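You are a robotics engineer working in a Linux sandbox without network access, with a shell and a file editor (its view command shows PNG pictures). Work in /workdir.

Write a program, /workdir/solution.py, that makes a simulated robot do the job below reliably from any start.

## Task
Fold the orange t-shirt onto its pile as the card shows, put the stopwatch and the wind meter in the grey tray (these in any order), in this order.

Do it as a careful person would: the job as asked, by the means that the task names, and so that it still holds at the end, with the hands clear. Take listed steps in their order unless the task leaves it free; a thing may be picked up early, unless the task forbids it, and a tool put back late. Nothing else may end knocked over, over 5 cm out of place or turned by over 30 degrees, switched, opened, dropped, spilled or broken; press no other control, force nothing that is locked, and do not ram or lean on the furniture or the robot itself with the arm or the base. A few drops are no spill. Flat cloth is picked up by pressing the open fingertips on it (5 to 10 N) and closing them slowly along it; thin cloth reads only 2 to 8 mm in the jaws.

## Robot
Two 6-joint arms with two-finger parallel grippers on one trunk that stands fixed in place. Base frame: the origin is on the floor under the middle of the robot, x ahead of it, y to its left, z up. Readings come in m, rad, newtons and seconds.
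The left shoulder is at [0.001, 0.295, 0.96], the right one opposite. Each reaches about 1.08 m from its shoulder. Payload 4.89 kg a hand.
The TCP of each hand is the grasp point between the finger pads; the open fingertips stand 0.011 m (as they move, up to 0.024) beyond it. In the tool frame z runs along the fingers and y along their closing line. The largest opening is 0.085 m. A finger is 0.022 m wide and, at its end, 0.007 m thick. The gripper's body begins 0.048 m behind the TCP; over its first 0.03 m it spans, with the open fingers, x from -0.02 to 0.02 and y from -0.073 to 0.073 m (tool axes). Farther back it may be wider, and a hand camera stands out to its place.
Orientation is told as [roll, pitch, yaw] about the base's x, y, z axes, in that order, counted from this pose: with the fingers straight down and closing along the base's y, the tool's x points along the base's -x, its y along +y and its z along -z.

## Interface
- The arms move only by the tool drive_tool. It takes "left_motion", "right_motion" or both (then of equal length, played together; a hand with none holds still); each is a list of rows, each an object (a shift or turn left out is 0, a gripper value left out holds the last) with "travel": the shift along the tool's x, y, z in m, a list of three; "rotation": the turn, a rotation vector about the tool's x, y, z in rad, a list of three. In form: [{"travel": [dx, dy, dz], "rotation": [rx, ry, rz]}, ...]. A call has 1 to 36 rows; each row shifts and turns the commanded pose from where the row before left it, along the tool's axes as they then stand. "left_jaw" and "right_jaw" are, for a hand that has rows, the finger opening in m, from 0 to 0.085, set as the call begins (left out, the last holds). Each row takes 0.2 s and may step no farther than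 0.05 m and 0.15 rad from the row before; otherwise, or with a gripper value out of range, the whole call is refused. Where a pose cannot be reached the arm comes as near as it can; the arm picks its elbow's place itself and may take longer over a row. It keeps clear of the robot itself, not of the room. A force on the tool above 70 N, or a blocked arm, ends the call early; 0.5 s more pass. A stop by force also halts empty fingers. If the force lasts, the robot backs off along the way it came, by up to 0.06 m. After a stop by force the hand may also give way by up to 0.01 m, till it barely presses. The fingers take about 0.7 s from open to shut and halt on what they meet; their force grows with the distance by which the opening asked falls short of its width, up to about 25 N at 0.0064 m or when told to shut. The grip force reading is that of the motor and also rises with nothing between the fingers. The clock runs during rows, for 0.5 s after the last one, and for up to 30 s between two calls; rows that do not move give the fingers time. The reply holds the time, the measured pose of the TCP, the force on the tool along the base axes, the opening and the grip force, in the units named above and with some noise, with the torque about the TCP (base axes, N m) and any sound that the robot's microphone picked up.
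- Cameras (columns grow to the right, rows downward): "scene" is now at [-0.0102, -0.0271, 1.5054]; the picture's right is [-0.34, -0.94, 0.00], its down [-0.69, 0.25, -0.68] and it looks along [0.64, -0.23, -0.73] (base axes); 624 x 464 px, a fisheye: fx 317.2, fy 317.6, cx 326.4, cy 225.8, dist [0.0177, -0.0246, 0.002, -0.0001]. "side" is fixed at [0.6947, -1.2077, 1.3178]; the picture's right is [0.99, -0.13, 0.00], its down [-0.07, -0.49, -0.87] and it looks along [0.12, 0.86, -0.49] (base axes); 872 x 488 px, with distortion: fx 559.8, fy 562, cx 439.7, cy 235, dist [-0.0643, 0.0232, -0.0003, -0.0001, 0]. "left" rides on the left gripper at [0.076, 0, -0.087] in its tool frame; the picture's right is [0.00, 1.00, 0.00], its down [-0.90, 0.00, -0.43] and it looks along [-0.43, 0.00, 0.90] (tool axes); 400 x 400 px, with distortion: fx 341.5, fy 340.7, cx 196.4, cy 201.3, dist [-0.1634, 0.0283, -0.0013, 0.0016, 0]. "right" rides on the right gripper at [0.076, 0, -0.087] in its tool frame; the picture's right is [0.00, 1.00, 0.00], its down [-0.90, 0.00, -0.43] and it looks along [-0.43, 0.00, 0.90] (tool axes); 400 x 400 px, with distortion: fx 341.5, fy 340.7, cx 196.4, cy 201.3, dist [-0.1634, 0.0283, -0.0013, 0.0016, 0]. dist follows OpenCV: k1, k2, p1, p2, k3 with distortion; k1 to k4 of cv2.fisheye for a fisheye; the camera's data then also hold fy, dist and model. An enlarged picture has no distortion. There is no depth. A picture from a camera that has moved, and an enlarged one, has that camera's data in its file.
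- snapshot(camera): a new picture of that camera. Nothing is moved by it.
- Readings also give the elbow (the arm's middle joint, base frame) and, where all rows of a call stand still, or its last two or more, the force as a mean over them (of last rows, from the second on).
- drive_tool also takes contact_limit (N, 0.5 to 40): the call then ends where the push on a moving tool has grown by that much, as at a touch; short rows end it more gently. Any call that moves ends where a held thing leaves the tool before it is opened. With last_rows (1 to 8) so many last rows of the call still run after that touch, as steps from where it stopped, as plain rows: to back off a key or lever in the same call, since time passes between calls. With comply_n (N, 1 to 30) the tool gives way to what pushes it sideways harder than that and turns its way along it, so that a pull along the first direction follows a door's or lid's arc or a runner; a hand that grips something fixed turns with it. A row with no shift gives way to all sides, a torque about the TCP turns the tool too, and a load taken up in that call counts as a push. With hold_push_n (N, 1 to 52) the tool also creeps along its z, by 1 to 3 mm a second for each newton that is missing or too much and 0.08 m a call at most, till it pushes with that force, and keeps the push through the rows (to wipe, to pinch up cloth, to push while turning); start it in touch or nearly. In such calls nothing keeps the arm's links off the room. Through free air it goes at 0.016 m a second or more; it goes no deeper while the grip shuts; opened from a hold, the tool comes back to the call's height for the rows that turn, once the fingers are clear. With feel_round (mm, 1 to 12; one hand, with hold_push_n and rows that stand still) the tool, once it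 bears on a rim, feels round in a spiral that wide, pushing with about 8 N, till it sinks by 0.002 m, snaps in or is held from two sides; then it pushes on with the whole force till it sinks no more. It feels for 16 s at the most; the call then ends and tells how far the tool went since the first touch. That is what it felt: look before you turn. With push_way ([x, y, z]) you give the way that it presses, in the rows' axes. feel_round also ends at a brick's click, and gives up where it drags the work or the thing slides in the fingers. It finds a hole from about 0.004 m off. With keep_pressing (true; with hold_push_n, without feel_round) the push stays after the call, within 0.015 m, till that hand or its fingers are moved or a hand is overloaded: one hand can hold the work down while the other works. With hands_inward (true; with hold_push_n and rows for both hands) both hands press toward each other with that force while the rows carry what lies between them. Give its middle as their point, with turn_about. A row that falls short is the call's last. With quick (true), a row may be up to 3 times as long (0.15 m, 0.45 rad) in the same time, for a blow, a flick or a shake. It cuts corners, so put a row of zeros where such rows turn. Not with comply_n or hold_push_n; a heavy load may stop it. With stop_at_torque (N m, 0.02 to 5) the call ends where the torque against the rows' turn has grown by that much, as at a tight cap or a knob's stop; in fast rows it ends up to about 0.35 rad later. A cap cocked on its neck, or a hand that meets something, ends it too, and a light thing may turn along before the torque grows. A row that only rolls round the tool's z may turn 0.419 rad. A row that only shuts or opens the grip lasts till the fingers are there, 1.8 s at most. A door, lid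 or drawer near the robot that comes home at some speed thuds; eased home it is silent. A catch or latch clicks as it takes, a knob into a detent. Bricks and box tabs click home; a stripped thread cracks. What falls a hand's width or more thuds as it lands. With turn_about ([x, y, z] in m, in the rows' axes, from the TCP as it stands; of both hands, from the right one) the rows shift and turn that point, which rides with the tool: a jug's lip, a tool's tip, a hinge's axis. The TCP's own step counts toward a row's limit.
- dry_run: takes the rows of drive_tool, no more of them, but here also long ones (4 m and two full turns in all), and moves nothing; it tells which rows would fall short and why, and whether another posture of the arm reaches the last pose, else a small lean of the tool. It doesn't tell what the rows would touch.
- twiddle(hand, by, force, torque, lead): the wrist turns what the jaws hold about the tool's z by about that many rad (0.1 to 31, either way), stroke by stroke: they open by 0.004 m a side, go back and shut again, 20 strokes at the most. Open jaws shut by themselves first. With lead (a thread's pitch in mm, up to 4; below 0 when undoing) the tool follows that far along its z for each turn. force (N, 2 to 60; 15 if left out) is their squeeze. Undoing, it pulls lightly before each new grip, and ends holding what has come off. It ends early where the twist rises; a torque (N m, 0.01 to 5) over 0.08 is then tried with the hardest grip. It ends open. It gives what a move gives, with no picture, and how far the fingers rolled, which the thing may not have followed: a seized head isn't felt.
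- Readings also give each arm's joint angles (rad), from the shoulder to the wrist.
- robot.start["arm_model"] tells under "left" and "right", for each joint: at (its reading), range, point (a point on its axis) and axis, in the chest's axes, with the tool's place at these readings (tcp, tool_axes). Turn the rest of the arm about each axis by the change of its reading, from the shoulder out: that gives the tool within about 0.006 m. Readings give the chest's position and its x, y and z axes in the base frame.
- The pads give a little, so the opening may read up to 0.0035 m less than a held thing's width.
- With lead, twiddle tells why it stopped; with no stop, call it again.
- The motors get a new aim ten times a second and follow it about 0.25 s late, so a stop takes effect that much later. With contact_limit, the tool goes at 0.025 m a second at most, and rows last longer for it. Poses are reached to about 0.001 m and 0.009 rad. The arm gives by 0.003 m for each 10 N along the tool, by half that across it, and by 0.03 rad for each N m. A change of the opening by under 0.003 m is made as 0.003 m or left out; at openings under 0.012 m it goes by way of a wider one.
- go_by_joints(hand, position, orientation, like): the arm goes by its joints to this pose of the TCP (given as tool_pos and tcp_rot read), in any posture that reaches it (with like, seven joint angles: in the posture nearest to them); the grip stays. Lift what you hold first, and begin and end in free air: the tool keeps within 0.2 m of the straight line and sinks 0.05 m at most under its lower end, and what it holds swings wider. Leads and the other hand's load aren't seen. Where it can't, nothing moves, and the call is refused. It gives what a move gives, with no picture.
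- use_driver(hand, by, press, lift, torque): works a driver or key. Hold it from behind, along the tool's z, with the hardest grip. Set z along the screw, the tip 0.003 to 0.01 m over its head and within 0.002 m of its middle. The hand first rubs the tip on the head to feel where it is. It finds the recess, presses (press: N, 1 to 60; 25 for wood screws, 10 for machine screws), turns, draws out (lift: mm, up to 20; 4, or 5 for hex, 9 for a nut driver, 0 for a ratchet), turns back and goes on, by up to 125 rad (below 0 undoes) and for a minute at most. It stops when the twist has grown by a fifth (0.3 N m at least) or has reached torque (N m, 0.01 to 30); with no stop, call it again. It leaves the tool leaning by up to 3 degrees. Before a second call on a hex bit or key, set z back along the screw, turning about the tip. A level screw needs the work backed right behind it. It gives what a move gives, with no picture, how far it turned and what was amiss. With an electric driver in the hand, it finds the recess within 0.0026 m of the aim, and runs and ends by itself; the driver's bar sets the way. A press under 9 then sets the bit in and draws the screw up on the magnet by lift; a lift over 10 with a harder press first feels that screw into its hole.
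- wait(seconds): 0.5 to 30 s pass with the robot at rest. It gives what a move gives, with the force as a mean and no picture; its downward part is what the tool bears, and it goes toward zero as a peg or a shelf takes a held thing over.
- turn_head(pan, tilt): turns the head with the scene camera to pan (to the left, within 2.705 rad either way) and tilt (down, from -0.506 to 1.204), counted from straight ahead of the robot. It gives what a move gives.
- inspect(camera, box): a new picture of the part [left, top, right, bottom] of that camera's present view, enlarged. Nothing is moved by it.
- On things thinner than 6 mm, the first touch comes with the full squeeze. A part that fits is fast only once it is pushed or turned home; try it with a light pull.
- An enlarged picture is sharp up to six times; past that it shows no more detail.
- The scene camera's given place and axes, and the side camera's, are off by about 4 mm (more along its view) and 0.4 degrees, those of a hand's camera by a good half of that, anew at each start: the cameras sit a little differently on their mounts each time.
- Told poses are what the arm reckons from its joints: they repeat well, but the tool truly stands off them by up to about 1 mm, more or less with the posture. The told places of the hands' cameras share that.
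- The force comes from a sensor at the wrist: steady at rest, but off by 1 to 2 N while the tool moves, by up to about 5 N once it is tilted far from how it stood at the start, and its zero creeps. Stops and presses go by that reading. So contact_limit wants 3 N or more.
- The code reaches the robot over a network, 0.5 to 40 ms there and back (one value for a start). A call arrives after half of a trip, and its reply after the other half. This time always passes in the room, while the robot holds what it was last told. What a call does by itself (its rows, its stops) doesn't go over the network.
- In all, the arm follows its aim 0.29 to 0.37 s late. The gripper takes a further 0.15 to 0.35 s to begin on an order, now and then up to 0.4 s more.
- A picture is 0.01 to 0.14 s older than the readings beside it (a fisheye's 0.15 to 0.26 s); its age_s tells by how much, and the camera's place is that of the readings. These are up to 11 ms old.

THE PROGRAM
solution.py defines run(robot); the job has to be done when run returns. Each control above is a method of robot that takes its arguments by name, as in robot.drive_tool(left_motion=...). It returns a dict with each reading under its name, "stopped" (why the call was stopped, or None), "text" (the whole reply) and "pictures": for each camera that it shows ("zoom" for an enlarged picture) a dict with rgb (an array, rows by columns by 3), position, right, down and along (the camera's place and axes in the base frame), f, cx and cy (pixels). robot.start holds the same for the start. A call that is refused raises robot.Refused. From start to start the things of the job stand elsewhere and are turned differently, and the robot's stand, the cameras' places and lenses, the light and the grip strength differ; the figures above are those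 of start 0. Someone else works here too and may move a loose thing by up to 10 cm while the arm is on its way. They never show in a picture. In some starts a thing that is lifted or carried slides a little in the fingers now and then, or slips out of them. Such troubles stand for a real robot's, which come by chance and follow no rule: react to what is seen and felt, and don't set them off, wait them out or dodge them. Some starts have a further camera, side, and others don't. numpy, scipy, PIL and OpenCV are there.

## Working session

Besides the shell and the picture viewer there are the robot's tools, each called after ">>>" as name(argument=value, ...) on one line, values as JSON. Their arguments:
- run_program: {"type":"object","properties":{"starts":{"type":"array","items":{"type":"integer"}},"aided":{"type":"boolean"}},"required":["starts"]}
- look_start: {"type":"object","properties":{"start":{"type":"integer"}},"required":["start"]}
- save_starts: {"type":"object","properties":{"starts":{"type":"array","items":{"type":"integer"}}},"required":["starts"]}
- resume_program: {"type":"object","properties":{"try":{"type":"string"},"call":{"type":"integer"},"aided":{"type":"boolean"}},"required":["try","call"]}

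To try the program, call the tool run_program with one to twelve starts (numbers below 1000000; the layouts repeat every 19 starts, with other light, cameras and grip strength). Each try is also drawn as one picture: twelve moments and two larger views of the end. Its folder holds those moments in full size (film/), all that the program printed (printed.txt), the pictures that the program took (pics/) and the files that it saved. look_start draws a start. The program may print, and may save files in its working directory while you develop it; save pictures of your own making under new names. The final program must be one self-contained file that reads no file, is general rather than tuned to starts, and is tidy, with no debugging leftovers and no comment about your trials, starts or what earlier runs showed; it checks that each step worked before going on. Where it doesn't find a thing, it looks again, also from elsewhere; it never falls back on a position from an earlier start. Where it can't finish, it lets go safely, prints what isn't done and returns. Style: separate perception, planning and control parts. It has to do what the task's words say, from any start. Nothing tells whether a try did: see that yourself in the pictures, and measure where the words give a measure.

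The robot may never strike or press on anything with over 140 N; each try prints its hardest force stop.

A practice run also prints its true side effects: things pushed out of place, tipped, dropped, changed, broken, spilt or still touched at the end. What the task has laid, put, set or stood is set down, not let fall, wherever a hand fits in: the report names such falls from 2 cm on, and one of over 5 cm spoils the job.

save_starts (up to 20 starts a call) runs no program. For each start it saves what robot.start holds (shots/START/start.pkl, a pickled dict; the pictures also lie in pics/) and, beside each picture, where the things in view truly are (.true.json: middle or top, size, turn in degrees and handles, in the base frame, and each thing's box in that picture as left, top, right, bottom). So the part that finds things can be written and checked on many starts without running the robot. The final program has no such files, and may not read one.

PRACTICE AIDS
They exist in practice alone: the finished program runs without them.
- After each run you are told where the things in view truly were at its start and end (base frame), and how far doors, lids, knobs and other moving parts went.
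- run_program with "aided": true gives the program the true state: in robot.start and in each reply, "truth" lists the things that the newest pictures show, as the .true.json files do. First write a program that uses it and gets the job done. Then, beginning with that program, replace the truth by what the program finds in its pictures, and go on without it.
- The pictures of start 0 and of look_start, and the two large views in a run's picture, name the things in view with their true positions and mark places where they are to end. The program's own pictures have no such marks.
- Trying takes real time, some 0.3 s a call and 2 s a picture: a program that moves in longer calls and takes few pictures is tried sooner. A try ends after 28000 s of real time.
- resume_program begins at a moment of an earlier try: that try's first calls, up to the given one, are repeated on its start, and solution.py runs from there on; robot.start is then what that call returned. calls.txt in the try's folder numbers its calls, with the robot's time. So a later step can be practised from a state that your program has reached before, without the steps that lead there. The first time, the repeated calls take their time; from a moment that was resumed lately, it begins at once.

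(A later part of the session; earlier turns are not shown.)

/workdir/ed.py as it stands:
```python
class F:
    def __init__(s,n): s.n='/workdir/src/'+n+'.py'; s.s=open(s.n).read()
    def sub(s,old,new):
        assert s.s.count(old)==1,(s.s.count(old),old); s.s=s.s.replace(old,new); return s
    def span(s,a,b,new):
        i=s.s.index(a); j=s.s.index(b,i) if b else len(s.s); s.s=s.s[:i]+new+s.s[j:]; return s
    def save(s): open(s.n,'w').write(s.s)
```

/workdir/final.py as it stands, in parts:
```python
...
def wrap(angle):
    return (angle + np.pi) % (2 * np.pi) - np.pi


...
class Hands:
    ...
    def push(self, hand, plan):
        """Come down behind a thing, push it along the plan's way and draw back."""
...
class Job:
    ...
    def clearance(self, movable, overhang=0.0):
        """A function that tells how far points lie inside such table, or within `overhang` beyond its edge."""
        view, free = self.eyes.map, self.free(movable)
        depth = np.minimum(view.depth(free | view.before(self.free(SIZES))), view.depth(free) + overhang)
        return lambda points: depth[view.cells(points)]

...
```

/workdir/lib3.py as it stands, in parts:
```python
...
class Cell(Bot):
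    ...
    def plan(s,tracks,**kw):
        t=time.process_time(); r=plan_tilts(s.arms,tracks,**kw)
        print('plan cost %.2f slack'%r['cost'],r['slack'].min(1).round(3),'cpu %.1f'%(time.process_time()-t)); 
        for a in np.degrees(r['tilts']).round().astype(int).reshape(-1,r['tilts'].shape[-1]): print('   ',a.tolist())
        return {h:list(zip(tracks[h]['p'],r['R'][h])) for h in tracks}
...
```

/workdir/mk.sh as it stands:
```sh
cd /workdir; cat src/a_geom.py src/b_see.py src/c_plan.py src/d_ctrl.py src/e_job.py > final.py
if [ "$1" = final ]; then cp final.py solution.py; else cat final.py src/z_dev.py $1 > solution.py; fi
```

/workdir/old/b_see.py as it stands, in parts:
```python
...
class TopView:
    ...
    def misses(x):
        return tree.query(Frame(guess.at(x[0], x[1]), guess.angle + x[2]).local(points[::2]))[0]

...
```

View /tmp/a_027_start51.png

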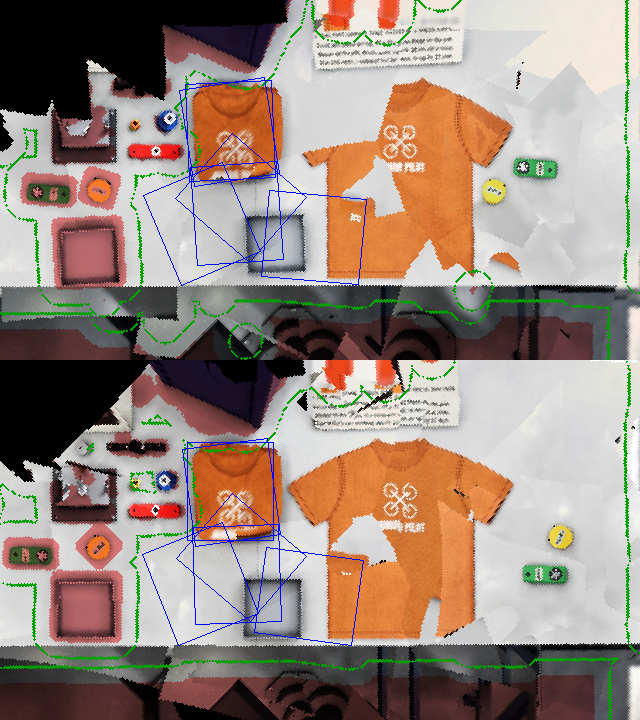

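```bash
cd /workdir && export OMP_NUM_THREADS=1 OPENBLAS_NUM_THREADS=1 && PYTHONPATH=. python3 - <<'E'
from ed import F
f=F('c_plan')
f.sub("misses = 0.3 * np.maximum(np.abs(twist), 0.03) + np.abs(y) + 4 * np.maximum(x + 0.04, 0)","misses = 0.3 * np.maximum(np.abs(twist), 0.03) + np.abs(y) + np.maximum(4 * (x + 0.04), -1.2 * (x + 0.08)).clip(0)")
f.sub("if abs(left) > slant + 0.016 or abs(turn) > 0.15:","if abs(left) > slant + 0.018 or abs(turn) > (0.15 if ahead > 0.03 else 0.25):")
f.save()
E
sh mk.sh && time python3 /tmp/pu2.py 027_start51 027_start49 027_start46 027_start24 027_start28 2>&1 | cut -c1-260
```

```text
027_start51 OK  [0.706, 0.215, 85] w0[0.805,0.397,49] w-1[0.919,0.156,4] w1[0.919,0.401,1] w0[0.973,0.422,1] clear 0.022
027_start51 OK  [0.699, 0.223, 83] w0[0.803,0.394,47] w-1[0.884,0.24,12] w1[0.865,0.392,2] w0[0.973,0.404,2] clear 0.032
027_start51 OK  [0.692, 0.219, 84] w0[0.794,0.398,46] w-1[0.876,0.224,3] w1[0.87,0.4,3] w0[0.966,0.402,-3] clear 0.039
027_start51 OK  [0.692, 0.224, 86] w0[0.788,0.421,50] w-1[0.924,0.141,5] w1[0.916,0.408,8] w0[0.97,0.411,7] clear 0.029
027_start51 OK  [0.705, 0.204, 81] w0[0.814,0.371,45] w-1[0.875,0.206,4] w1[0.876,0.398,-2] w0[0.98,0.41,0] clear 0.028
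027_start51 OK  [0.706, 0.216, 86] w0[0.809,0.396,49] w1[0.722,0.487,29] w-1[0.742,0.373,6] w0[0.979,0.409,2] clear 0.025
027_start51 OK  [0.721, 0.213, 91] w0[0.797,0.404,55] w-1[0.914,0.193,5] w1[0.909,0.4,2] w0[0.974,0.405,0] clear 0.032
027_start51 OK  [0.704, 0.202, 84] w0[0.806,0.403,49] w1[0.796,0.409,48] w-1[0.894,0.175,5] w1[0.882,0.395,3] w0[0.903,0.391,10] w0[0.968,0.403,9] clear 0.032
027_start51 OK  [0.716, 0.211, 88] w0[0.802,0.407,51] w-1[0.923,0.169,4] w1[0.913,0.41,4] w0[0.965,0.413,4] clear 0.032
027_start51 OK  [0.708, 0.21, 81] w0[0.812,0.378,48] w-1[0.888,0.196,7] w1[0.886,0.397,2] w0[0.975,0.41,2] clear 0.028
027_start49 OK  [0.709, 0.227, 82] w0[0.806,0.396,49] w-1[0.901,0.184,2] w1[0.906,0.412,1] w0[0.971,0.424,1] clear 0.016
027_start49 OK  [0.702, 0.236, 80] w0[0.805,0.394,46] w-1[0.886,0.235,10] w1[0.872,0.395,0] w0[0.971,0.404,0] clear 0.027
027_start49 OK  [0.695, 0.232, 81] w0[0.793,0.396,47] w-1[0.878,0.211,1] w1[0.879,0.4,0] w0[0.964,0.402,-6] clear 0.027
027_start49 OK  [0.696, 0.237, 83] w0[0.787,0.417,51] w-1[0.929,0.118,3] w1[0.932,0.405,6] w0[0.968,0.411,4] clear 0.025
027_start49 OK  [0.707, 0.216, 78] w0[0.814,0.374,46] w-1[0.878,0.199,2] w1[0.886,0.402,-3] w0[0.978,0.41,-2] clear 0.021
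027_start49 OK  [0.71, 0.228, 83] w0[0.81,0.399,50] w1[0.724,0.485,31] w-1[0.749,0.353,3] w0[0.977,0.408,0] clear 0.021
027_start49 OK  [0.724, 0.225, 88] w0[0.798,0.4,56] w-1[0.923,0.169,3] w1[0.925,0.402,-1] w0[0.972,0.405,-2] clear 0.025
027_start49 OK  [0.706, 0.214, 81] w0[0.809,0.397,47] w1[0.799,0.404,46] w1[0.733,0.488,25] w-1[0.756,0.373,3] w0[0.826,0.377,13] w0[0.924,0.387,9] w0[0.975,0.399,3] clear 0.021
027_start49 OK  [0.7, 0.219, 88] w0[0.795,0.409,50] w1[0.727,0.504,26] w-1[0.751,0.384,2] w0[0.802,0.39,-1] w0[0.93,0.398,0] w0[0.972,0.392,-7] clear 0.014
027_start49 OK  [0.719, 0.227, 80] w0[0.819,0.38,48] w-1[0.919,0.178,3] w1[0.911,0.409,-1] w0[0.965,0.416,-4] clear 0.022
027_start46 OK  [0.704, 0.216, 83] w0[0.806,0.393,48] w-1[0.893,0.204,4] w1[0.893,0.4,2] w0[0.973,0.421,1] clear 0.016
027_start46 OK  [0.697, 0.225, 81] w0[0.804,0.389,46] w-1[0.895,0.212,12] w1[0.875,0.386,2] w0[0.973,0.401,1] clear 0.025
027_start46 OK  [0.69, 0.221, 82] w0[0.793,0.392,45] w-1[0.873,0.222,3] w1[0.869,0.391,2] w0[0.966,0.399,-4] clear 0.032
027_start46 OK  [0.69, 0.226, 84] w0[0.786,0.414,50] w1[0.724,0.482,33] w-1[0.748,0.372,8] w0[0.97,0.408,4] clear 0.028
027_start46 OK  [0.703, 0.205, 79] w0[0.812,0.365,45] w-1[0.871,0.204,4] w1[0.872,0.395,-1] w0[0.98,0.407,0] clear 0.021
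027_start46 OK  [0.705, 0.217, 84] w0[0.808,0.39,48] w1[0.725,0.476,30] w-1[0.747,0.361,6] w0[0.979,0.406,2] clear 0.018
027_start46 OK  [0.719, 0.214, 89] w0[0.797,0.402,56] w-1[0.911,0.198,5] w1[0.907,0.397,2] w0[0.974,0.402,0] clear 0.025
027_start46 OK  [0.701, 0.203, 82] w0[0.807,0.393,47] w1[0.798,0.4,46] w-1[0.887,0.173,5] w1[0.875,0.392,3] w0[0.899,0.388,10] w0[0.968,0.4,9] clear 0.025
027_start46 OK  [0.714, 0.212, 86] w0[0.802,0.401,50] w-1[0.905,0.195,4] w1[0.9,0.4,3] w0[0.965,0.41,3] clear 0.028
027_start46 OK  [0.706, 0.211, 79] w0[0.814,0.374,46] w-1[0.884,0.196,6] w1[0.884,0.393,1] w0[0.975,0.407,2] clear 0.025
027_start24 OK  [0.788, 0.405, 0] w0[0.971,0.408,2] clear 0.035
027_start24 OK  [0.786, 0.399, 2] w0[0.968,0.416,1] clear 0.035
027_start24 OK  [0.786, 0.4, 1] w0[0.972,0.406,3] clear 0.030
027_start24 OK  [0.789, 0.39, -2] w0[0.967,0.415,0] clear 0.030
027_start24 OK  [0.797, 0.399, 3] w0[0.969,0.408,2] clear 0.035
027_start24 OK  [0.782, 0.408, 3] w0[0.972,0.41,2] clear 0.030
027_start24 OK  [0.787, 0.4, 3] w0[0.923,0.413,0] w0[0.928,0.41,2] w0[0.968,0.42,4] clear 0.030
027_start24 OK  [0.77, 0.426, 0] w0[0.969,0.407,1] clear 0.036
027_start24 OK  [0.806, 0.387, -8] w0[0.887,0.377,-8] w0[0.925,0.373,-5] w0[0.928,0.372,-5] w0[0.96,0.378,-5] clear 0.043
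027_start24 OK  [0.783, 0.425, -4] w0[0.966,0.417,-1] clear 0.030
027_start28 OK  [0.791, 0.401, 1] w0[0.965,0.406,2] clear 0.035
027_start28 OK  [0.789, 0.395, 3] w0[0.963,0.414,1] clear 0.030
027_start28 OK  [0.789, 0.396, 2] w0[0.967,0.404,3] clear 0.035
027_start28 OK  [0.793, 0.386, -1] w0[0.962,0.413,0] clear 0.030
027_start28 OK  [0.8, 0.395, 4] w0[0.964,0.406,2] clear 0.035
027_start28 OK  [0.785, 0.404, 4] w0[0.967,0.408,2] clear 0.035
027_start28 OK  [0.79, 0.396, 4] w0[0.921,0.41,1] w0[0.924,0.408,3] w0[0.963,0.418,4] clear 0.030
027_start28 OK  [0.772, 0.422, 1] w0[0.964,0.405,1] clear 0.036
027_start28 OK  [0.81, 0.383, -7] w0[0.881,0.375,-8] w1[0.881,0.414,1] w0[0.964,0.408,0] clear 0.030
027_start28 OK  [0.796, 0.404, -3] w0[0.921,0.415,-5] w1[0.923,0.433,-3] w0[0.962,0.424,-1] clear 0.015
real	0m29.421s
user	0m27.193s
sys	0m1.177s
```

```bash
cd /workdir && export OMP_NUM_THREADS=1 OPENBLAS_NUM_THREADS=1 && PYTHONPATH=. python3 - <<'E'
from ed import F
f=F('c_plan')
f.sub("np.maximum(4 * (x + 0.04), -1.2 * (x + 0.08)).clip(0)","np.maximum(4 * (x + 0.04), -2 * (x + 0.09)).clip(0)")
f.save()
E
sh mk.sh && time python3 /tmp/pu2.py 027_start51 027_start49 027_start46  2>&1 | cut -c1-260
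```

```text
027_start51 OK  [0.706, 0.215, 85] w0[0.805,0.397,49] w-1[0.919,0.156,4] w1[0.919,0.401,1] w0[0.973,0.422,1] clear 0.022
027_start51 OK  [0.699, 0.223, 83] w0[0.804,0.398,48] w-1[0.887,0.243,12] w1[0.87,0.389,2] w0[0.973,0.404,1] clear 0.032
027_start51 OK  [0.692, 0.219, 84] w0[0.794,0.398,46] w-1[0.876,0.224,3] w1[0.872,0.394,2] w0[0.966,0.402,-4] clear 0.039
027_start51 OK  [0.692, 0.224, 86] w0[0.788,0.421,50] w-1[0.924,0.141,5] w1[0.916,0.408,8] w0[0.97,0.411,7] clear 0.029
027_start51 OK  [0.705, 0.204, 81] w0[0.814,0.371,45] w-1[0.875,0.206,4] w1[0.876,0.398,-2] w0[0.98,0.41,0] clear 0.028
027_start51 OK  [0.706, 0.216, 86] w0[0.809,0.401,50] w1[0.726,0.481,33] w-1[0.753,0.355,6] w0[0.979,0.409,2] clear 0.025
027_start51 OK  [0.721, 0.213, 91] w0[0.797,0.404,55] w-1[0.914,0.193,5] w1[0.909,0.4,2] w0[0.974,0.405,0] clear 0.032
027_start51 OK  [0.704, 0.202, 84] w0[0.806,0.403,49] w-1[0.84,0.366,45] w-1[0.905,0.194,5] w1[0.892,0.399,3] w0[0.909,0.395,11] w0[0.928,0.399,8] w0[0.976,0.41,3] clear 0.028
027_start51 OK  [0.697, 0.206, 91] w0[0.794,0.411,49] w-1[0.933,0.143,4] w1[0.913,0.414,4] w0[0.924,0.412,0] w0[0.962,0.408,2] clear 0.029
027_start51 OK  [0.719, 0.217, 87] w0[0.808,0.394,52] w-1[0.893,0.216,5] w1[0.884,0.404,4] w0[0.974,0.409,6] clear 0.028
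027_start49 OK  [0.709, 0.227, 82] w0[0.806,0.396,49] w-1[0.901,0.184,2] w1[0.906,0.412,1] w0[0.971,0.424,1] clear 0.016
027_start49 OK  [0.702, 0.236, 80] w0[0.805,0.394,46] w-1[0.886,0.235,10] w1[0.872,0.395,0] w0[0.971,0.404,0] clear 0.027
027_start49 OK  [0.695, 0.232, 81] w0[0.793,0.396,47] w-1[0.878,0.211,1] w1[0.879,0.4,0] w0[0.964,0.402,-6] clear 0.027
027_start49 OK  [0.696, 0.237, 83] w0[0.787,0.417,51] w-1[0.929,0.118,3] w1[0.932,0.405,6] w0[0.968,0.411,4] clear 0.025
027_start49 OK  [0.707, 0.216, 78] w0[0.814,0.374,46] w-1[0.878,0.199,2] w1[0.883,0.41,-2] w0[0.978,0.41,0] clear 0.018
027_start49 OK  [0.71, 0.228, 83] w0[0.81,0.399,50] w1[0.724,0.485,31] w-1[0.749,0.353,3] w0[0.977,0.408,0] clear 0.021
027_start49 OK  [0.724, 0.225, 88] w0[0.798,0.4,56] w-1[0.923,0.169,3] w1[0.925,0.402,-1] w0[0.972,0.405,-2] clear 0.025
027_start49 OK  [0.706, 0.214, 81] w0[0.809,0.397,47] w1[0.799,0.404,46] w-1[0.91,0.122,3] w1[0.901,0.403,2] w0[0.914,0.397,10] w0[0.924,0.401,8] w0[0.974,0.41,3] clear 0.021
027_start49 OK  [0.7, 0.219, 88] w0[0.795,0.409,50] w1[0.727,0.504,26] w-1[0.751,0.384,2] w0[0.802,0.39,-1] w0[0.93,0.398,0] w0[0.972,0.392,-7] clear 0.014
027_start49 OK  [0.719, 0.227, 80] w0[0.819,0.38,48] w-1[0.919,0.178,3] w1[0.911,0.409,-1] w0[0.965,0.416,-4] clear 0.022
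027_start46 OK  [0.704, 0.216, 83] w0[0.806,0.393,48] w-1[0.893,0.204,4] w1[0.893,0.4,2] w0[0.973,0.421,1] clear 0.016
027_start46 OK  [0.697, 0.225, 81] w0[0.804,0.389,46] w-1[0.895,0.212,12] w1[0.875,0.386,2] w0[0.973,0.401,1] clear 0.025
027_start46 OK  [0.69, 0.221, 82] w0[0.793,0.392,45] w-1[0.873,0.222,3] w1[0.869,0.391,2] w0[0.966,0.399,-4] clear 0.032
027_start46 OK  [0.69, 0.226, 84] w0[0.786,0.414,50] w-1[0.82,0.374,41] w-1[0.862,0.234,8] w1[0.853,0.393,2] w0[0.968,0.403,1] clear 0.032
027_start46 OK  [0.71, 0.221, 82] w0[0.808,0.38,47] w-1[0.875,0.219,2] w1[0.88,0.396,2] w0[0.973,0.397,2] clear 0.025
027_start46 OK  [0.689, 0.226, 85] w0[0.778,0.422,50] w-1[0.875,0.199,6] w1[0.874,0.397,-1] w0[0.98,0.398,-4] clear 0.018
027_start46 OK  [0.71, 0.212, 83] w0[0.809,0.387,49] w-1[0.895,0.203,3] w1[0.89,0.395,-1] w0[0.971,0.4,-2] clear 0.028
027_start46 OK  [0.694, 0.199, 82] w0[0.704,0.227,79] w0[0.804,0.382,48] w-1[0.892,0.193,6] w1[0.878,0.263,11] w1[0.864,0.397,2] w0[0.976,0.407,-2] clear 0.021
027_start46 OK  [0.695, 0.208, 89] w0[0.794,0.406,49] w-1[0.832,0.375,42] w-1[0.891,0.217,4] w1[0.886,0.265,2] w1[0.884,0.376,0] w0[0.973,0.376,-7] w1[0.972,0.402,1] clear 0.021
027_start46 OK  [0.694, 0.222, 82] w0[0.801,0.401,49] w-1[0.835,0.372,43] w-1[0.898,0.214,3] w1[0.888,0.407,5] w0[0.969,0.407,5] clear 0.025
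real	0m19.890s
user	0m17.851s
sys	0m0.993s
```

```bash
cd /workdir && export OMP_NUM_THREADS=1 OPENBLAS_NUM_THREADS=1 && PYTHONPATH=. python3 - <<'E'
from ed import F
f=F('c_plan')
f.sub("""    margin = 0.07 if abs(wrap(pile.angle - home.angle)) > 0.4 else 0.04      # room for the fingers in later pushes
    found = []
    for wall in (0, np.pi / 2, -np.pi / 2):
""","""    found = []
    for wall in (0, np.pi / 2, -np.pi / 2):
        margin = 0.04 if wall else 0.07          # a push from behind leaves room for the fingers at the sides
""")
f.save()
E
sh mk.sh && time python3 /tmp/pu2.py 027_start51 027_start49 027_start46 027_start28 2>&1 | cut -c1-260
```

```text
027_start51 OK  [0.706, 0.215, 85] w0[0.805,0.397,49] w-1[0.889,0.221,4] w1[0.888,0.405,2] w0[0.973,0.424,2] clear 0.022
027_start51 OK  [0.699, 0.223, 83] w0[0.804,0.398,48] w-1[0.887,0.243,12] w1[0.87,0.389,2] w0[0.973,0.404,1] clear 0.032
027_start51 OK  [0.692, 0.219, 84] w0[0.794,0.398,46] w-1[0.876,0.224,3] w1[0.872,0.394,2] w0[0.966,0.402,-4] clear 0.039
027_start51 OK  [0.692, 0.224, 86] w0[0.788,0.421,50] w-1[0.875,0.238,5] w1[0.874,0.392,4] w0[0.97,0.411,3] clear 0.032
027_start51 OK  [0.705, 0.204, 81] w0[0.814,0.371,45] w-1[0.875,0.206,4] w1[0.876,0.398,-2] w0[0.98,0.41,0] clear 0.028
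027_start51 OK  [0.706, 0.216, 86] w0[0.809,0.401,50] w-1[0.933,0.188,3] w1[0.916,0.408,5] w0[0.979,0.411,4] clear 0.025
027_start51 OK  [0.721, 0.213, 91] w0[0.797,0.404,55] w-1[0.91,0.202,5] w1[0.908,0.394,0] w0[0.974,0.405,-1] clear 0.032
027_start51 OK  [0.704, 0.202, 84] w0[0.806,0.403,49] w-1[0.829,0.377,45] w-1[0.894,0.205,5] w1[0.881,0.4,3] w0[0.903,0.396,11] w0[0.968,0.403,9] clear 0.032
027_start51 OK  [0.716, 0.211, 88] w0[0.802,0.407,51] w-1[0.9,0.214,4] w1[0.898,0.398,2] w0[0.965,0.413,1] clear 0.028
027_start51 OK  [0.708, 0.21, 81] w0[0.812,0.378,48] w-1[0.888,0.196,7] w1[0.886,0.397,2] w0[0.975,0.41,2] clear 0.028
027_start49 OK  [0.709, 0.227, 82] w0[0.806,0.396,49] w-1[0.89,0.209,2] w1[0.894,0.413,1] w0[0.971,0.424,1] clear 0.016
027_start49 OK  [0.702, 0.236, 80] w0[0.805,0.394,46] w-1[0.886,0.235,10] w1[0.872,0.395,0] w0[0.971,0.404,0] clear 0.027
027_start49 OK  [0.695, 0.232, 81] w0[0.793,0.396,47] w-1[0.878,0.211,1] w1[0.879,0.4,0] w0[0.964,0.402,-6] clear 0.027
027_start49 OK  [0.696, 0.237, 83] w0[0.787,0.417,51] w-1[0.878,0.222,3] w1[0.884,0.396,2] w0[0.968,0.411,1] clear 0.025
027_start49 OK  [0.707, 0.216, 78] w0[0.814,0.374,46] w-1[0.878,0.199,2] w1[0.883,0.41,-2] w0[0.978,0.41,0] clear 0.018
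027_start49 OK  [0.71, 0.228, 83] w0[0.81,0.399,50] w-1[0.934,0.178,1] w1[0.924,0.407,3] w0[0.977,0.409,2] clear 0.018
027_start49 OK  [0.724, 0.225, 88] w0[0.798,0.4,56] w-1[0.913,0.186,3] w1[0.916,0.401,-1] w0[0.972,0.405,-2] clear 0.025
027_start49 OK  [0.706, 0.214, 81] w0[0.809,0.397,47] w-1[0.831,0.371,43] w-1[0.892,0.194,3] w1[0.883,0.406,2] w0[0.903,0.402,10] w0[0.925,0.407,7] w0[0.974,0.41,2] clear 0.022
027_start49 OK  [0.7, 0.219, 88] w0[0.795,0.409,50] w-1[0.894,0.213,2] w1[0.889,0.404,-1] w0[0.905,0.405,-5] w0[0.956,0.402,-3] clear 0.032
027_start49 OK  [0.722, 0.228, 84] w0[0.809,0.392,52] w-1[0.895,0.205,3] w1[0.895,0.399,1] w0[0.972,0.409,2] clear 0.025
027_start46 OK  [0.704, 0.216, 83] w0[0.806,0.393,48] w-1[0.886,0.218,4] w1[0.889,0.394,0] w0[0.973,0.419,0] clear 0.021
027_start46 OK  [0.697, 0.225, 81] w0[0.804,0.389,46] w-1[0.881,0.239,12] w1[0.864,0.385,2] w0[0.973,0.401,1] clear 0.025
027_start46 OK  [0.69, 0.221, 82] w0[0.793,0.392,45] w-1[0.873,0.222,3] w1[0.869,0.391,2] w0[0.966,0.399,-4] clear 0.032
027_start46 OK  [0.69, 0.226, 84] w0[0.786,0.414,50] w-1[0.873,0.233,5] w1[0.869,0.397,6] w0[0.97,0.408,5] clear 0.025
027_start46 OK  [0.703, 0.205, 79] w0[0.813,0.369,46] w-1[0.875,0.205,4] w1[0.875,0.397,-1] w0[0.98,0.407,0] clear 0.021
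027_start46 OK  [0.705, 0.217, 84] w0[0.809,0.395,49] w-1[0.93,0.184,3] w1[0.915,0.399,3] w0[0.979,0.406,2] clear 0.018
027_start46 OK  [0.719, 0.214, 89] w0[0.797,0.402,56] w-1[0.911,0.198,5] w1[0.907,0.397,2] w0[0.974,0.402,0] clear 0.025
027_start46 OK  [0.701, 0.203, 82] w0[0.807,0.397,48] w-1[0.83,0.372,44] w-1[0.891,0.203,5] w1[0.878,0.395,3] w1[0.881,0.383,14] w1[0.874,0.398,13] w0[0.976,0.407,7] clear 0.021
027_start46 OK  [0.695, 0.208, 89] w0[0.794,0.406,49] w-1[0.889,0.221,4] w1[0.878,0.399,1] w0[0.897,0.4,-2] w0[0.955,0.399,-1] w0[0.973,0.389,-8] clear 0.021
027_start46 OK  [0.714, 0.216, 81] w0[0.818,0.376,48] w-1[0.915,0.187,5] w1[0.898,0.407,2] w0[0.967,0.413,-1] clear 0.022
027_start28 OK  [0.791, 0.401, 1] w0[0.965,0.406,2] clear 0.035
027_start28 OK  [0.789, 0.395, 3] w0[0.963,0.414,1] clear 0.030
027_start28 OK  [0.789, 0.396, 2] w0[0.967,0.404,3] clear 0.035
027_start28 OK  [0.793, 0.386, -1] w0[0.962,0.413,0] clear 0.030
027_start28 OK  [0.8, 0.395, 4] w0[0.964,0.406,2] clear 0.035
027_start28 OK  [0.785, 0.404, 4] w0[0.967,0.408,2] clear 0.035
027_start28 OK  [0.79, 0.396, 4] w0[0.921,0.41,1] w0[0.924,0.408,3] w0[0.963,0.418,4] clear 0.030
027_start28 OK  [0.772, 0.422, 1] w0[0.964,0.405,1] clear 0.036
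027_start28 OK  [0.81, 0.383, -7] w0[0.871,0.375,-7] w1[0.87,0.411,1] w0[0.964,0.408,0] clear 0.035
027_start28 OK  [0.796, 0.404, -3] w0[0.921,0.415,-5] w1[0.923,0.433,-3] w0[0.962,0.424,-1] clear 0.015
real	0m25.530s
user	0m22.741s
sys	0m1.171s
```

```bash
cd /workdir && export OMP_NUM_THREADS=1 OPENBLAS_NUM_THREADS=1 && (SLIP=0.2 python3 mock4.py 8 > /tmp/m8.txt 2>&1 & SLIP=0.2 python3 mock4.py 3 > /tmp/m3.txt 2>&1; wait); tail -n 5 /tmp/m8.txt /tmp/m3.txt; grep -h "LAYOUT\|PUSH\|PRINT\|Trace" /tmp/m/8/log.txt /tmp/m/3/log.txt
```

```text
==> /tmp/m8.txt <==
WORLD 8 {'pile': ([0.969, 0.408, 1], [0.97, 0.41, 0]), 'tray': ([0.719, 0.355, -4], [0.719, 0.355, -4]), 'stopwatch': ([0.75, -0.25, -1], [0.73, 0.371, 54]), 'wind meter': ([0.705, -0.36, 146], [0.712, 0.326, 176])} t 471 cpu 77

==> /tmp/m3.txt <==
WORLD 3 {'pile': ([0.969, 0.408, 1], [0.972, 0.406, 1]), 'tray': ([0.708, 0.345, 18], [0.708, 0.345, 18]), 'stopwatch': ([0.833, -0.262, 26], [0.707, 0.307, 103]), 'wind meter': ([0.894, -0.419, -160], [0.691, 0.373, -167])} t 350 cpu 68
LAYOUT [0.732, -0.183, 75] -1 right [0.702, 0.253, 91] ('left', 'right') cpu 10
PUSH  wall -1.6 off 0.085 to [0.944, -0.0, 2] slack -0.000
PUSH  wall 1.6 off 0.016 to [0.877, 0.399, -1] slack 0.050
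PUSH  wall 0.0 off -0.008 to [0.969, 0.408, 1] slack 0.024
PRINT WORLD 8 {'pile': ([0.969, 0.408, 1], [0.97, 0.41, 0]), 'tray': ([0.719, 0.355, -4], [0.719, 0.355, -4]), 'stopwatch': ([0.75, -0.25, -1], [0.73, 0.371, 54]), 'wind meter': ([0.705, -0.36, 146], [0.712, 0.326, 176])} t 471 cpu 77
LAYOUT [0.854, 0.035, 0] -1 left [0.79, 0.406, 1] ('right', 'left') cpu 11
PUSH  wall 0.0 off -0.000 to [0.97, 0.408, 1] slack 0.066
PRINT WORLD 3 {'pile': ([0.969, 0.408, 1], [0.972, 0.406, 1]), 'tray': ([0.708, 0.345, 18], [0.708, 0.345, 18]), 'stopwatch': ([0.833, -0.262, 26], [0.707, 0.307, 103]), 'wind meter': ([0.894, -0.419, -160], [0.691, 0.373, -167])} t 350 cpu 68
```

```bash
cd /workdir && export OMP_NUM_THREADS=1 OPENBLAS_NUM_THREADS=1 && PYTHONPATH=. python3 - <<'E'
from ed import F
f=F('c_plan')
f.sub("""        found.append((misses[0, 0] - misses[i, j], wall, offsets[i], steps))
    return sorted(found, key=lambda push: -push[0])
""","""        gain = misses[0, 0] - misses[i, j]
        if gain > 0.015:
            found.append((0.7 * lengths[j] - gain, wall, offsets[i], steps))
    return [push[1:] for push in sorted(found, key=lambda push: push[0])]
""")
f.sub('''"""The best push against each wall, the best first: what it gains, its wall, its offset and the pile's way.''','''"""The best push against each wall, the most worthwhile first: its wall, its offset and the pile's way.''')
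f.sub("for gain, wall, offset, way in lining_up_pushes","for wall, offset, way in lining_up_pushes")
f.sub("if gain > 0.015 and plan.slack > -0.004 and clearance(landing).min() > 0:","if plan.slack > -0.004 and clearance(landing).min() > 0:")
f.save()
E
sh mk.sh && (python3 /tmp/pu2.py 027_start51 027_start49 027_start28 2>&1 | cut -c1-260 > /tmp/pu.txt & SLIP=0.2 python3 mock4.py 8 > /tmp/m8.txt 2>&1; wait); cat /tmp/pu.txt;  grep -h "LAYOUT\|PUSH\|PRINT\|Trace" /tmp/m/8/log.txt
```

```text
027_start51 OK  [0.706, 0.215, 85] w0[0.805,0.397,49] w-1[0.889,0.221,4] w1[0.888,0.405,2] w0[0.973,0.424,2] clear 0.022
027_start51 OK  [0.699, 0.223, 83] w0[0.804,0.398,48] w-1[0.887,0.243,12] w1[0.87,0.389,2] w0[0.973,0.404,1] clear 0.032
027_start51 OK  [0.692, 0.219, 84] w0[0.794,0.398,46] w-1[0.876,0.224,3] w1[0.872,0.394,2] w0[0.966,0.402,-4] clear 0.039
027_start51 OK  [0.692, 0.224, 86] w0[0.788,0.421,50] w-1[0.875,0.238,5] w1[0.874,0.392,4] w0[0.97,0.411,3] clear 0.032
027_start51 OK  [0.705, 0.204, 81] w0[0.814,0.371,45] w-1[0.875,0.206,4] w1[0.876,0.398,-2] w0[0.98,0.41,0] clear 0.028
027_start51 OK  [0.706, 0.216, 86] w0[0.809,0.401,50] w-1[0.933,0.188,3] w1[0.916,0.408,5] w0[0.979,0.411,4] clear 0.025
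027_start51 OK  [0.721, 0.213, 91] w0[0.797,0.404,55] w-1[0.91,0.202,5] w1[0.908,0.394,0] w0[0.974,0.405,-1] clear 0.032
027_start51 OK  [0.704, 0.202, 84] w0[0.806,0.403,49] w-1[0.829,0.377,45] w-1[0.894,0.205,5] w1[0.881,0.4,3] w0[0.903,0.396,11] w0[0.968,0.403,9] clear 0.032
027_start51 OK  [0.716, 0.211, 88] w0[0.802,0.407,51] w-1[0.9,0.214,4] w1[0.898,0.398,2] w0[0.965,0.413,1] clear 0.028
027_start51 OK  [0.708, 0.21, 81] w0[0.812,0.378,48] w-1[0.888,0.196,7] w1[0.886,0.397,2] w0[0.975,0.41,2] clear 0.028
027_start49 OK  [0.709, 0.227, 82] w0[0.806,0.396,49] w-1[0.89,0.209,2] w1[0.894,0.413,1] w0[0.971,0.424,1] clear 0.016
027_start49 OK  [0.702, 0.236, 80] w0[0.805,0.394,46] w-1[0.886,0.235,10] w1[0.872,0.395,0] w0[0.971,0.404,0] clear 0.027
027_start49 OK  [0.695, 0.232, 81] w0[0.793,0.396,47] w-1[0.878,0.211,1] w1[0.879,0.4,0] w0[0.964,0.402,-6] clear 0.027
027_start49 OK  [0.696, 0.237, 83] w0[0.787,0.417,51] w-1[0.878,0.222,3] w1[0.884,0.396,2] w0[0.968,0.411,1] clear 0.025
027_start49 OK  [0.707, 0.216, 78] w0[0.814,0.374,46] w-1[0.878,0.199,2] w1[0.883,0.41,-2] w0[0.978,0.41,0] clear 0.018
027_start49 OK  [0.71, 0.228, 83] w0[0.81,0.399,50] w-1[0.934,0.178,1] w1[0.924,0.407,3] w0[0.977,0.409,2] clear 0.018
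027_start49 OK  [0.724, 0.225, 88] w0[0.798,0.4,56] w-1[0.913,0.186,3] w1[0.916,0.401,-1] w0[0.972,0.405,-2] clear 0.025
027_start49 OK  [0.706, 0.214, 81] w0[0.809,0.397,47] w-1[0.831,0.371,43] w-1[0.892,0.194,3] w1[0.883,0.406,2] w0[0.903,0.402,10] w0[0.925,0.407,7] w0[0.974,0.41,2] clear 0.022
027_start49 OK  [0.7, 0.219, 88] w0[0.795,0.409,50] w-1[0.894,0.213,2] w1[0.889,0.404,-1] w0[0.905,0.405,-5] w0[0.956,0.402,-3] clear 0.032
027_start49 OK  [0.722, 0.228, 84] w0[0.809,0.392,52] w-1[0.895,0.205,3] w1[0.895,0.399,1] w0[0.972,0.409,2] clear 0.025
027_start28 OK  [0.791, 0.401, 1] w0[0.965,0.406,2] clear 0.035
027_start28 OK  [0.789, 0.395, 3] w0[0.963,0.414,1] clear 0.030
027_start28 OK  [0.789, 0.396, 2] w0[0.967,0.404,3] clear 0.035
027_start28 OK  [0.793, 0.386, -1] w0[0.962,0.413,0] clear 0.030
027_start28 OK  [0.8, 0.395, 4] w0[0.964,0.406,2] clear 0.035
027_start28 OK  [0.785, 0.404, 4] w0[0.967,0.408,2] clear 0.035
027_start28 OK  [0.79, 0.396, 4] w0[0.921,0.41,1] w0[0.924,0.408,3] w0[0.963,0.418,4] clear 0.030
027_start28 OK  [0.772, 0.422, 1] w0[0.964,0.405,1] clear 0.036
027_start28 OK  [0.81, 0.383, -7] w0[0.871,0.375,-7] w1[0.87,0.411,1] w0[0.964,0.408,0] clear 0.035
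027_start28 OK  [0.796, 0.404, -3] w0[0.921,0.415,-5] w1[0.923,0.433,-3] w0[0.962,0.424,-1] clear 0.015
LAYOUT [0.732, -0.183, 75] -1 right [0.702, 0.253, 91] ('left', 'right') cpu 9
PUSH  wall 0.0 off 0.081 to [0.763, 0.419, 48] slack -0.000
PUSH  wall -1.6 off 0.075 to [0.877, 0.19, 2] slack 0.030
PUSH  wall 1.6 off 0.003 to [0.888, 0.403, 0] slack 0.066
PUSH  wall 0.0 off -0.008 to [0.969, 0.408, 1] slack 0.031
PRINT WORLD 8 {'pile': ([0.969, 0.408, 1], [0.97, 0.408, 3]), 'tray': ([0.719, 0.355, -4], [0.719, 0.355, -4]), 'stopwatch': ([0.75, -0.25, -1], [0.723, 0.379, 53]), 'wind meter': ([0.705, -0.36, 146], [0.733, 0.321, 174])} t 453 cpu 71
```

>>> run_program(starts=[46,49,51,27,30,32], aided=true)

```text
start 46: the program ran to its end; ended at 457 s after 173 calls; force stops 0; side effects: none; picture: runs/028_start46/film.png
truly, at the start (base frame, m): orange t-shirt middle [0.706, 0.523, 0.742], its own corners (two of the hem, then the upper outer ends) [[0.394, 0.468, 0.742], [0.652, 0.21, 0.743], [0.99, 0.418, 0.743], [0.602, 0.806, 0.743]], the middle of its top edge [0.865, 0.681, 0.742], 100% lying open; stopwatch middle [0.801, 0.263, 0.749], turned -46.0 degrees; grey tray top [0.351, 0.669, 0.744], turned -49.0 degrees; wind meter middle [0.847, 0.154, 0.749], turned 101.0 degrees; open day tray middle [0.351, 0.669, 0.752], turned -49.0 degrees; spare receiver pack middle [0.537, -0.269, 0.74], turned 50.0 degrees; folded orange t-shirt middle [0.49, 0.882, 0.771], turned -44.0 degrees
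truly, at the end (base frame, m): orange t-shirt middle [0.706, 0.523, 0.742], its own corners (two of the hem, then the upper outer ends) [[0.394, 0.468, 0.742], [0.652, 0.21, 0.743], [0.99, 0.418, 0.742], [0.602, 0.806, 0.742]], the middle of its top edge [0.865, 0.681, 0.742], 100% lying open; stopwatch middle [0.088, 0.901, 0.749], turned -31.0 degrees; grey tray top [-0.074, 1.0, 0.744], turned 11.0 degrees; wind meter middle [0.016, 1.131, 0.749], turned 102.0 degrees
truly, parts that move: blue tool box lid turns from 0 (shut) to 100 (open) degrees: -0 at the start, -0 to -0 on the way, -0 at the end; tail rotor turns from 0 (shut) to 360 (open) degrees: -0 at the start, -0 to -0 on the way, -0 at the end; blue tool box latch turns from 0 (shut) to 80 (open) degrees: -0 at the start, -0 to -0 on the way, -0 at the end
Stopped because the stopwatch could not be moved
While tidying up: the tray is not to be found
Not done: folding the t-shirt onto its pile; putting the wind meter in the tray; putting the stopwatch in the tray; putting the tray back

start 49: the program ran to its end; ended at 589 s after 212 calls; force stops 0; side effects: none; picture: runs/028_start49/film.png
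truly, at the start (base frame, m): orange t-shirt middle [0.706, 0.523, 0.742], its own corners (two of the hem, then the upper outer ends) [[0.394, 0.468, 0.742], [0.652, 0.21, 0.743], [0.99, 0.418, 0.743], [0.602, 0.806, 0.743]], the middle of its top edge [0.865, 0.681, 0.742], 100% lying open; stopwatch middle [0.982, 0.229, 0.749], turned 21.0 degrees; grey tray top [0.347, 0.62, 0.744], turned -45.0 degrees; wind meter middle [0.889, 0.19, 0.749], turned -137.0 degrees; spare servo pack middle [0.445, -0.361, 0.74], turned 39.0 degrees; spare receiver pack middle [0.537, -0.269, 0.74], turned 50.0 degrees; open day tray middle [0.347, 0.62, 0.752], turned -45.0 degrees
truly, at the end (base frame, m): orange t-shirt middle [0.482, 0.883, 0.795], its own corners (two of the hem, then the upper outer ends) [[0.515, 0.982, 0.786], [0.572, 0.927, 0.786], [0.547, 0.939, 0.784], [0.501, 0.912, 0.786]], the middle of its top edge [0.561, 0.976, 0.774], 29% lying open; stopwatch middle [0.335, 0.634, 0.753], turned 43.0 degrees; grey tray top [0.35, 0.616, 0.744], turned -46.0 degrees; wind meter middle [0.371, 0.593, 0.753], turned 134.0 degrees
truly, parts that move: blue tool box lid turns from 0 (shut) to 100 (open) degrees: -0 at the start, -0 to -0 on the way, -0 at the end; blue tool box latch turns from 0 (shut) to 80 (open) degrees: -0 at the start, -0 to -0 on the way, -0 at the end

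start 51: the program ran to its end; ended at 578 s after 197 calls; force stops 0; side effects: none; picture: runs/028_start51/film.png
truly, at the start (base frame, m): orange t-shirt middle [0.742, 0.487, 0.742], its own corners (two of the hem, then the upper outer ends) [[0.429, 0.433, 0.742], [0.687, 0.175, 0.743], [1.026, 0.383, 0.743], [0.637, 0.771, 0.743]], the middle of its top edge [0.9, 0.646, 0.742], 100% lying open; stopwatch middle [0.875, 0.29, 0.749], turned -65.0 degrees; grey tray top [0.398, 0.585, 0.744], turned -43.0 degrees; wind meter middle [0.992, 0.259, 0.749], turned 40.0 degrees; open day tray middle [0.398, 0.585, 0.752], turned -43.0 degrees; folded orange t-shirt middle [0.525, 0.846, 0.771], turned -44.0 degrees; folded orange t-shirt middle [0.528, 0.856, 0.75], turned -46.0 degrees
truly, at the end (base frame, m): orange t-shirt middle [0.506, 0.805, 0.786], its own corners (two of the hem, then the upper outer ends) [[0.553, 0.895, 0.788], [0.626, 0.822, 0.786], [0.561, 0.868, 0.79], [0.531, 0.851, 0.786]], the middle of its top edge [0.592, 0.891, 0.783], 27% lying open; stopwatch middle [0.375, 0.607, 0.753], turned -136.0 degrees; grey tray top [0.399, 0.588, 0.744], turned -43.0 degrees; wind meter middle [0.418, 0.57, 0.753], turned -43.0 degrees
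truly, parts that move: blue tool box lid turns from 0 (shut) to 100 (open) degrees: -0 at the start, -0 to -0 on the way, -0 at the end; blue tool box latch turns from 0 (shut) to 80 (open) degrees: -0 at the start, -0 to -0 on the way, -0 at the end

start 27: the program ran to its end; ended at 585 s after 203 calls; force stops 0; side effects: none; picture: runs/028_start27/film.png
truly, at the start (base frame, m): orange t-shirt middle [0.706, 0.523, 0.742], its own corners (two of the hem, then the upper outer ends) [[0.394, 0.468, 0.742], [0.652, 0.21, 0.743], [0.99, 0.418, 0.743], [0.602, 0.806, 0.743]], the middle of its top edge [0.865, 0.681, 0.742], 100% lying open; stopwatch middle [0.801, 0.263, 0.749], turned -46.0 degrees; grey tray top [0.351, 0.669, 0.744], turned -49.0 degrees; wind meter middle [0.847, 0.154, 0.749], turned 101.0 degrees; open day tray middle [0.351, 0.669, 0.752], turned -49.0 degrees; spare receiver pack middle [0.537, -0.269, 0.74], turned 50.0 degrees
truly, at the end (base frame, m): orange t-shirt middle [0.495, 0.868, 0.795], its own corners (two of the hem, then the upper outer ends) [[0.525, 0.937, 0.784], [0.573, 0.896, 0.786], [0.525, 0.945, 0.795], [0.513, 0.881, 0.794]], the middle of its top edge [0.584, 0.961, 0.774], 29% lying open; stopwatch middle [0.336, 0.688, 0.753], turned -139.0 degrees; grey tray top [0.351, 0.669, 0.744], turned -49.0 degrees; wind meter middle [0.373, 0.647, 0.753], turned 131.0 degrees
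truly, parts that move: blue tool box lid turns from 0 (shut) to 100 (open) degrees: -0 at the start, -0 to -0 on the way, -0 at the end

start 30: the program ran to its end; ended at 593 s after 210 calls; force stops 0; side effects: none; picture: runs/028_start30/film.png
truly, at the start (base frame, m): orange t-shirt middle [0.706, 0.523, 0.742], its own corners (two of the hem, then the upper outer ends) [[0.394, 0.468, 0.742], [0.652, 0.21, 0.743], [0.99, 0.418, 0.743], [0.602, 0.806, 0.743]], the middle of its top edge [0.865, 0.681, 0.742], 100% lying open; stopwatch middle [0.982, 0.229, 0.749], turned 21.0 degrees; grey tray top [0.347, 0.62, 0.744], turned -45.0 degrees; wind meter middle [0.889, 0.19, 0.749], turned -137.0 degrees; open day tray middle [0.347, 0.62, 0.752], turned -45.0 degrees; spare receiver pack middle [0.537, -0.269, 0.74], turned 50.0 degrees; folded orange t-shirt middle [0.49, 0.882, 0.771], turned -44.0 degrees; folded orange t-shirt middle [0.493, 0.891, 0.75], turned -46.0 degrees
truly, at the end (base frame, m): orange t-shirt middle [0.492, 0.872, 0.794], its own corners (two of the hem, then the upper outer ends) [[0.527, 0.97, 0.786], [0.58, 0.895, 0.791], [0.499, 0.947, 0.796], [0.514, 0.91, 0.792]], the middle of its top edge [0.582, 0.964, 0.77], 29% lying open; stopwatch middle [0.332, 0.641, 0.753], turned 38.0 degrees; grey tray top [0.349, 0.62, 0.744], turned -45.0 degrees; wind meter middle [0.372, 0.6, 0.753], turned 135.0 degrees
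truly, parts that move: blue tool box lid turns from 0 (shut) to 100 (open) degrees: -0 at the start, -0 to -0 on the way, -0 at the end

start 32: the program ran to its end; ended at 547 s after 194 calls; force stops 0; side effects: none; picture: runs/028_start32/film.png
truly, at the start (base frame, m): orange t-shirt middle [0.742, 0.487, 0.742], its own corners (two of the hem, then the upper outer ends) [[0.429, 0.433, 0.742], [0.687, 0.175, 0.743], [1.026, 0.383, 0.743], [0.637, 0.771, 0.743]], the middle of its top edge [0.9, 0.646, 0.742], 100% lying open; stopwatch middle [0.875, 0.29, 0.749], turned -65.0 degrees; grey tray top [0.398, 0.585, 0.744], turned -43.0 degrees; wind meter middle [0.992, 0.259, 0.749], turned 40.0 degrees; open day tray middle [0.398, 0.585, 0.752], turned -43.0 degrees; folded orange t-shirt middle [0.525, 0.846, 0.771], turned -44.0 degrees; folded orange t-shirt middle [0.528, 0.856, 0.75], turned -46.0 degrees; spare receiver pack middle [0.573, -0.304, 0.74], turned 50.0 degrees
truly, at the end (base frame, m): orange t-shirt middle [0.508, 0.837, 0.795], its own corners (two of the hem, then the upper outer ends) [[0.539, 0.915, 0.783], [0.617, 0.848, 0.786], [0.543, 0.911, 0.8], [0.541, 0.868, 0.786]], the middle of its top edge [0.587, 0.94, 0.782], 29% lying open; stopwatch middle [0.383, 0.593, 0.753], turned -129.0 degrees; grey tray top [0.403, 0.58, 0.744], turned -42.0 degrees; wind meter middle [0.426, 0.559, 0.753], turned -41.0 degrees
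truly, parts that move: blue tool box lid turns from 0 (shut) to 100 (open) degrees: -0 at the start, -0 to -0 on the way, -0 at the end; blue tool box latch turns from 0 (shut) to 80 (open) degrees: -0 at the start, -0 to -0 on the way, -0 at the end
```

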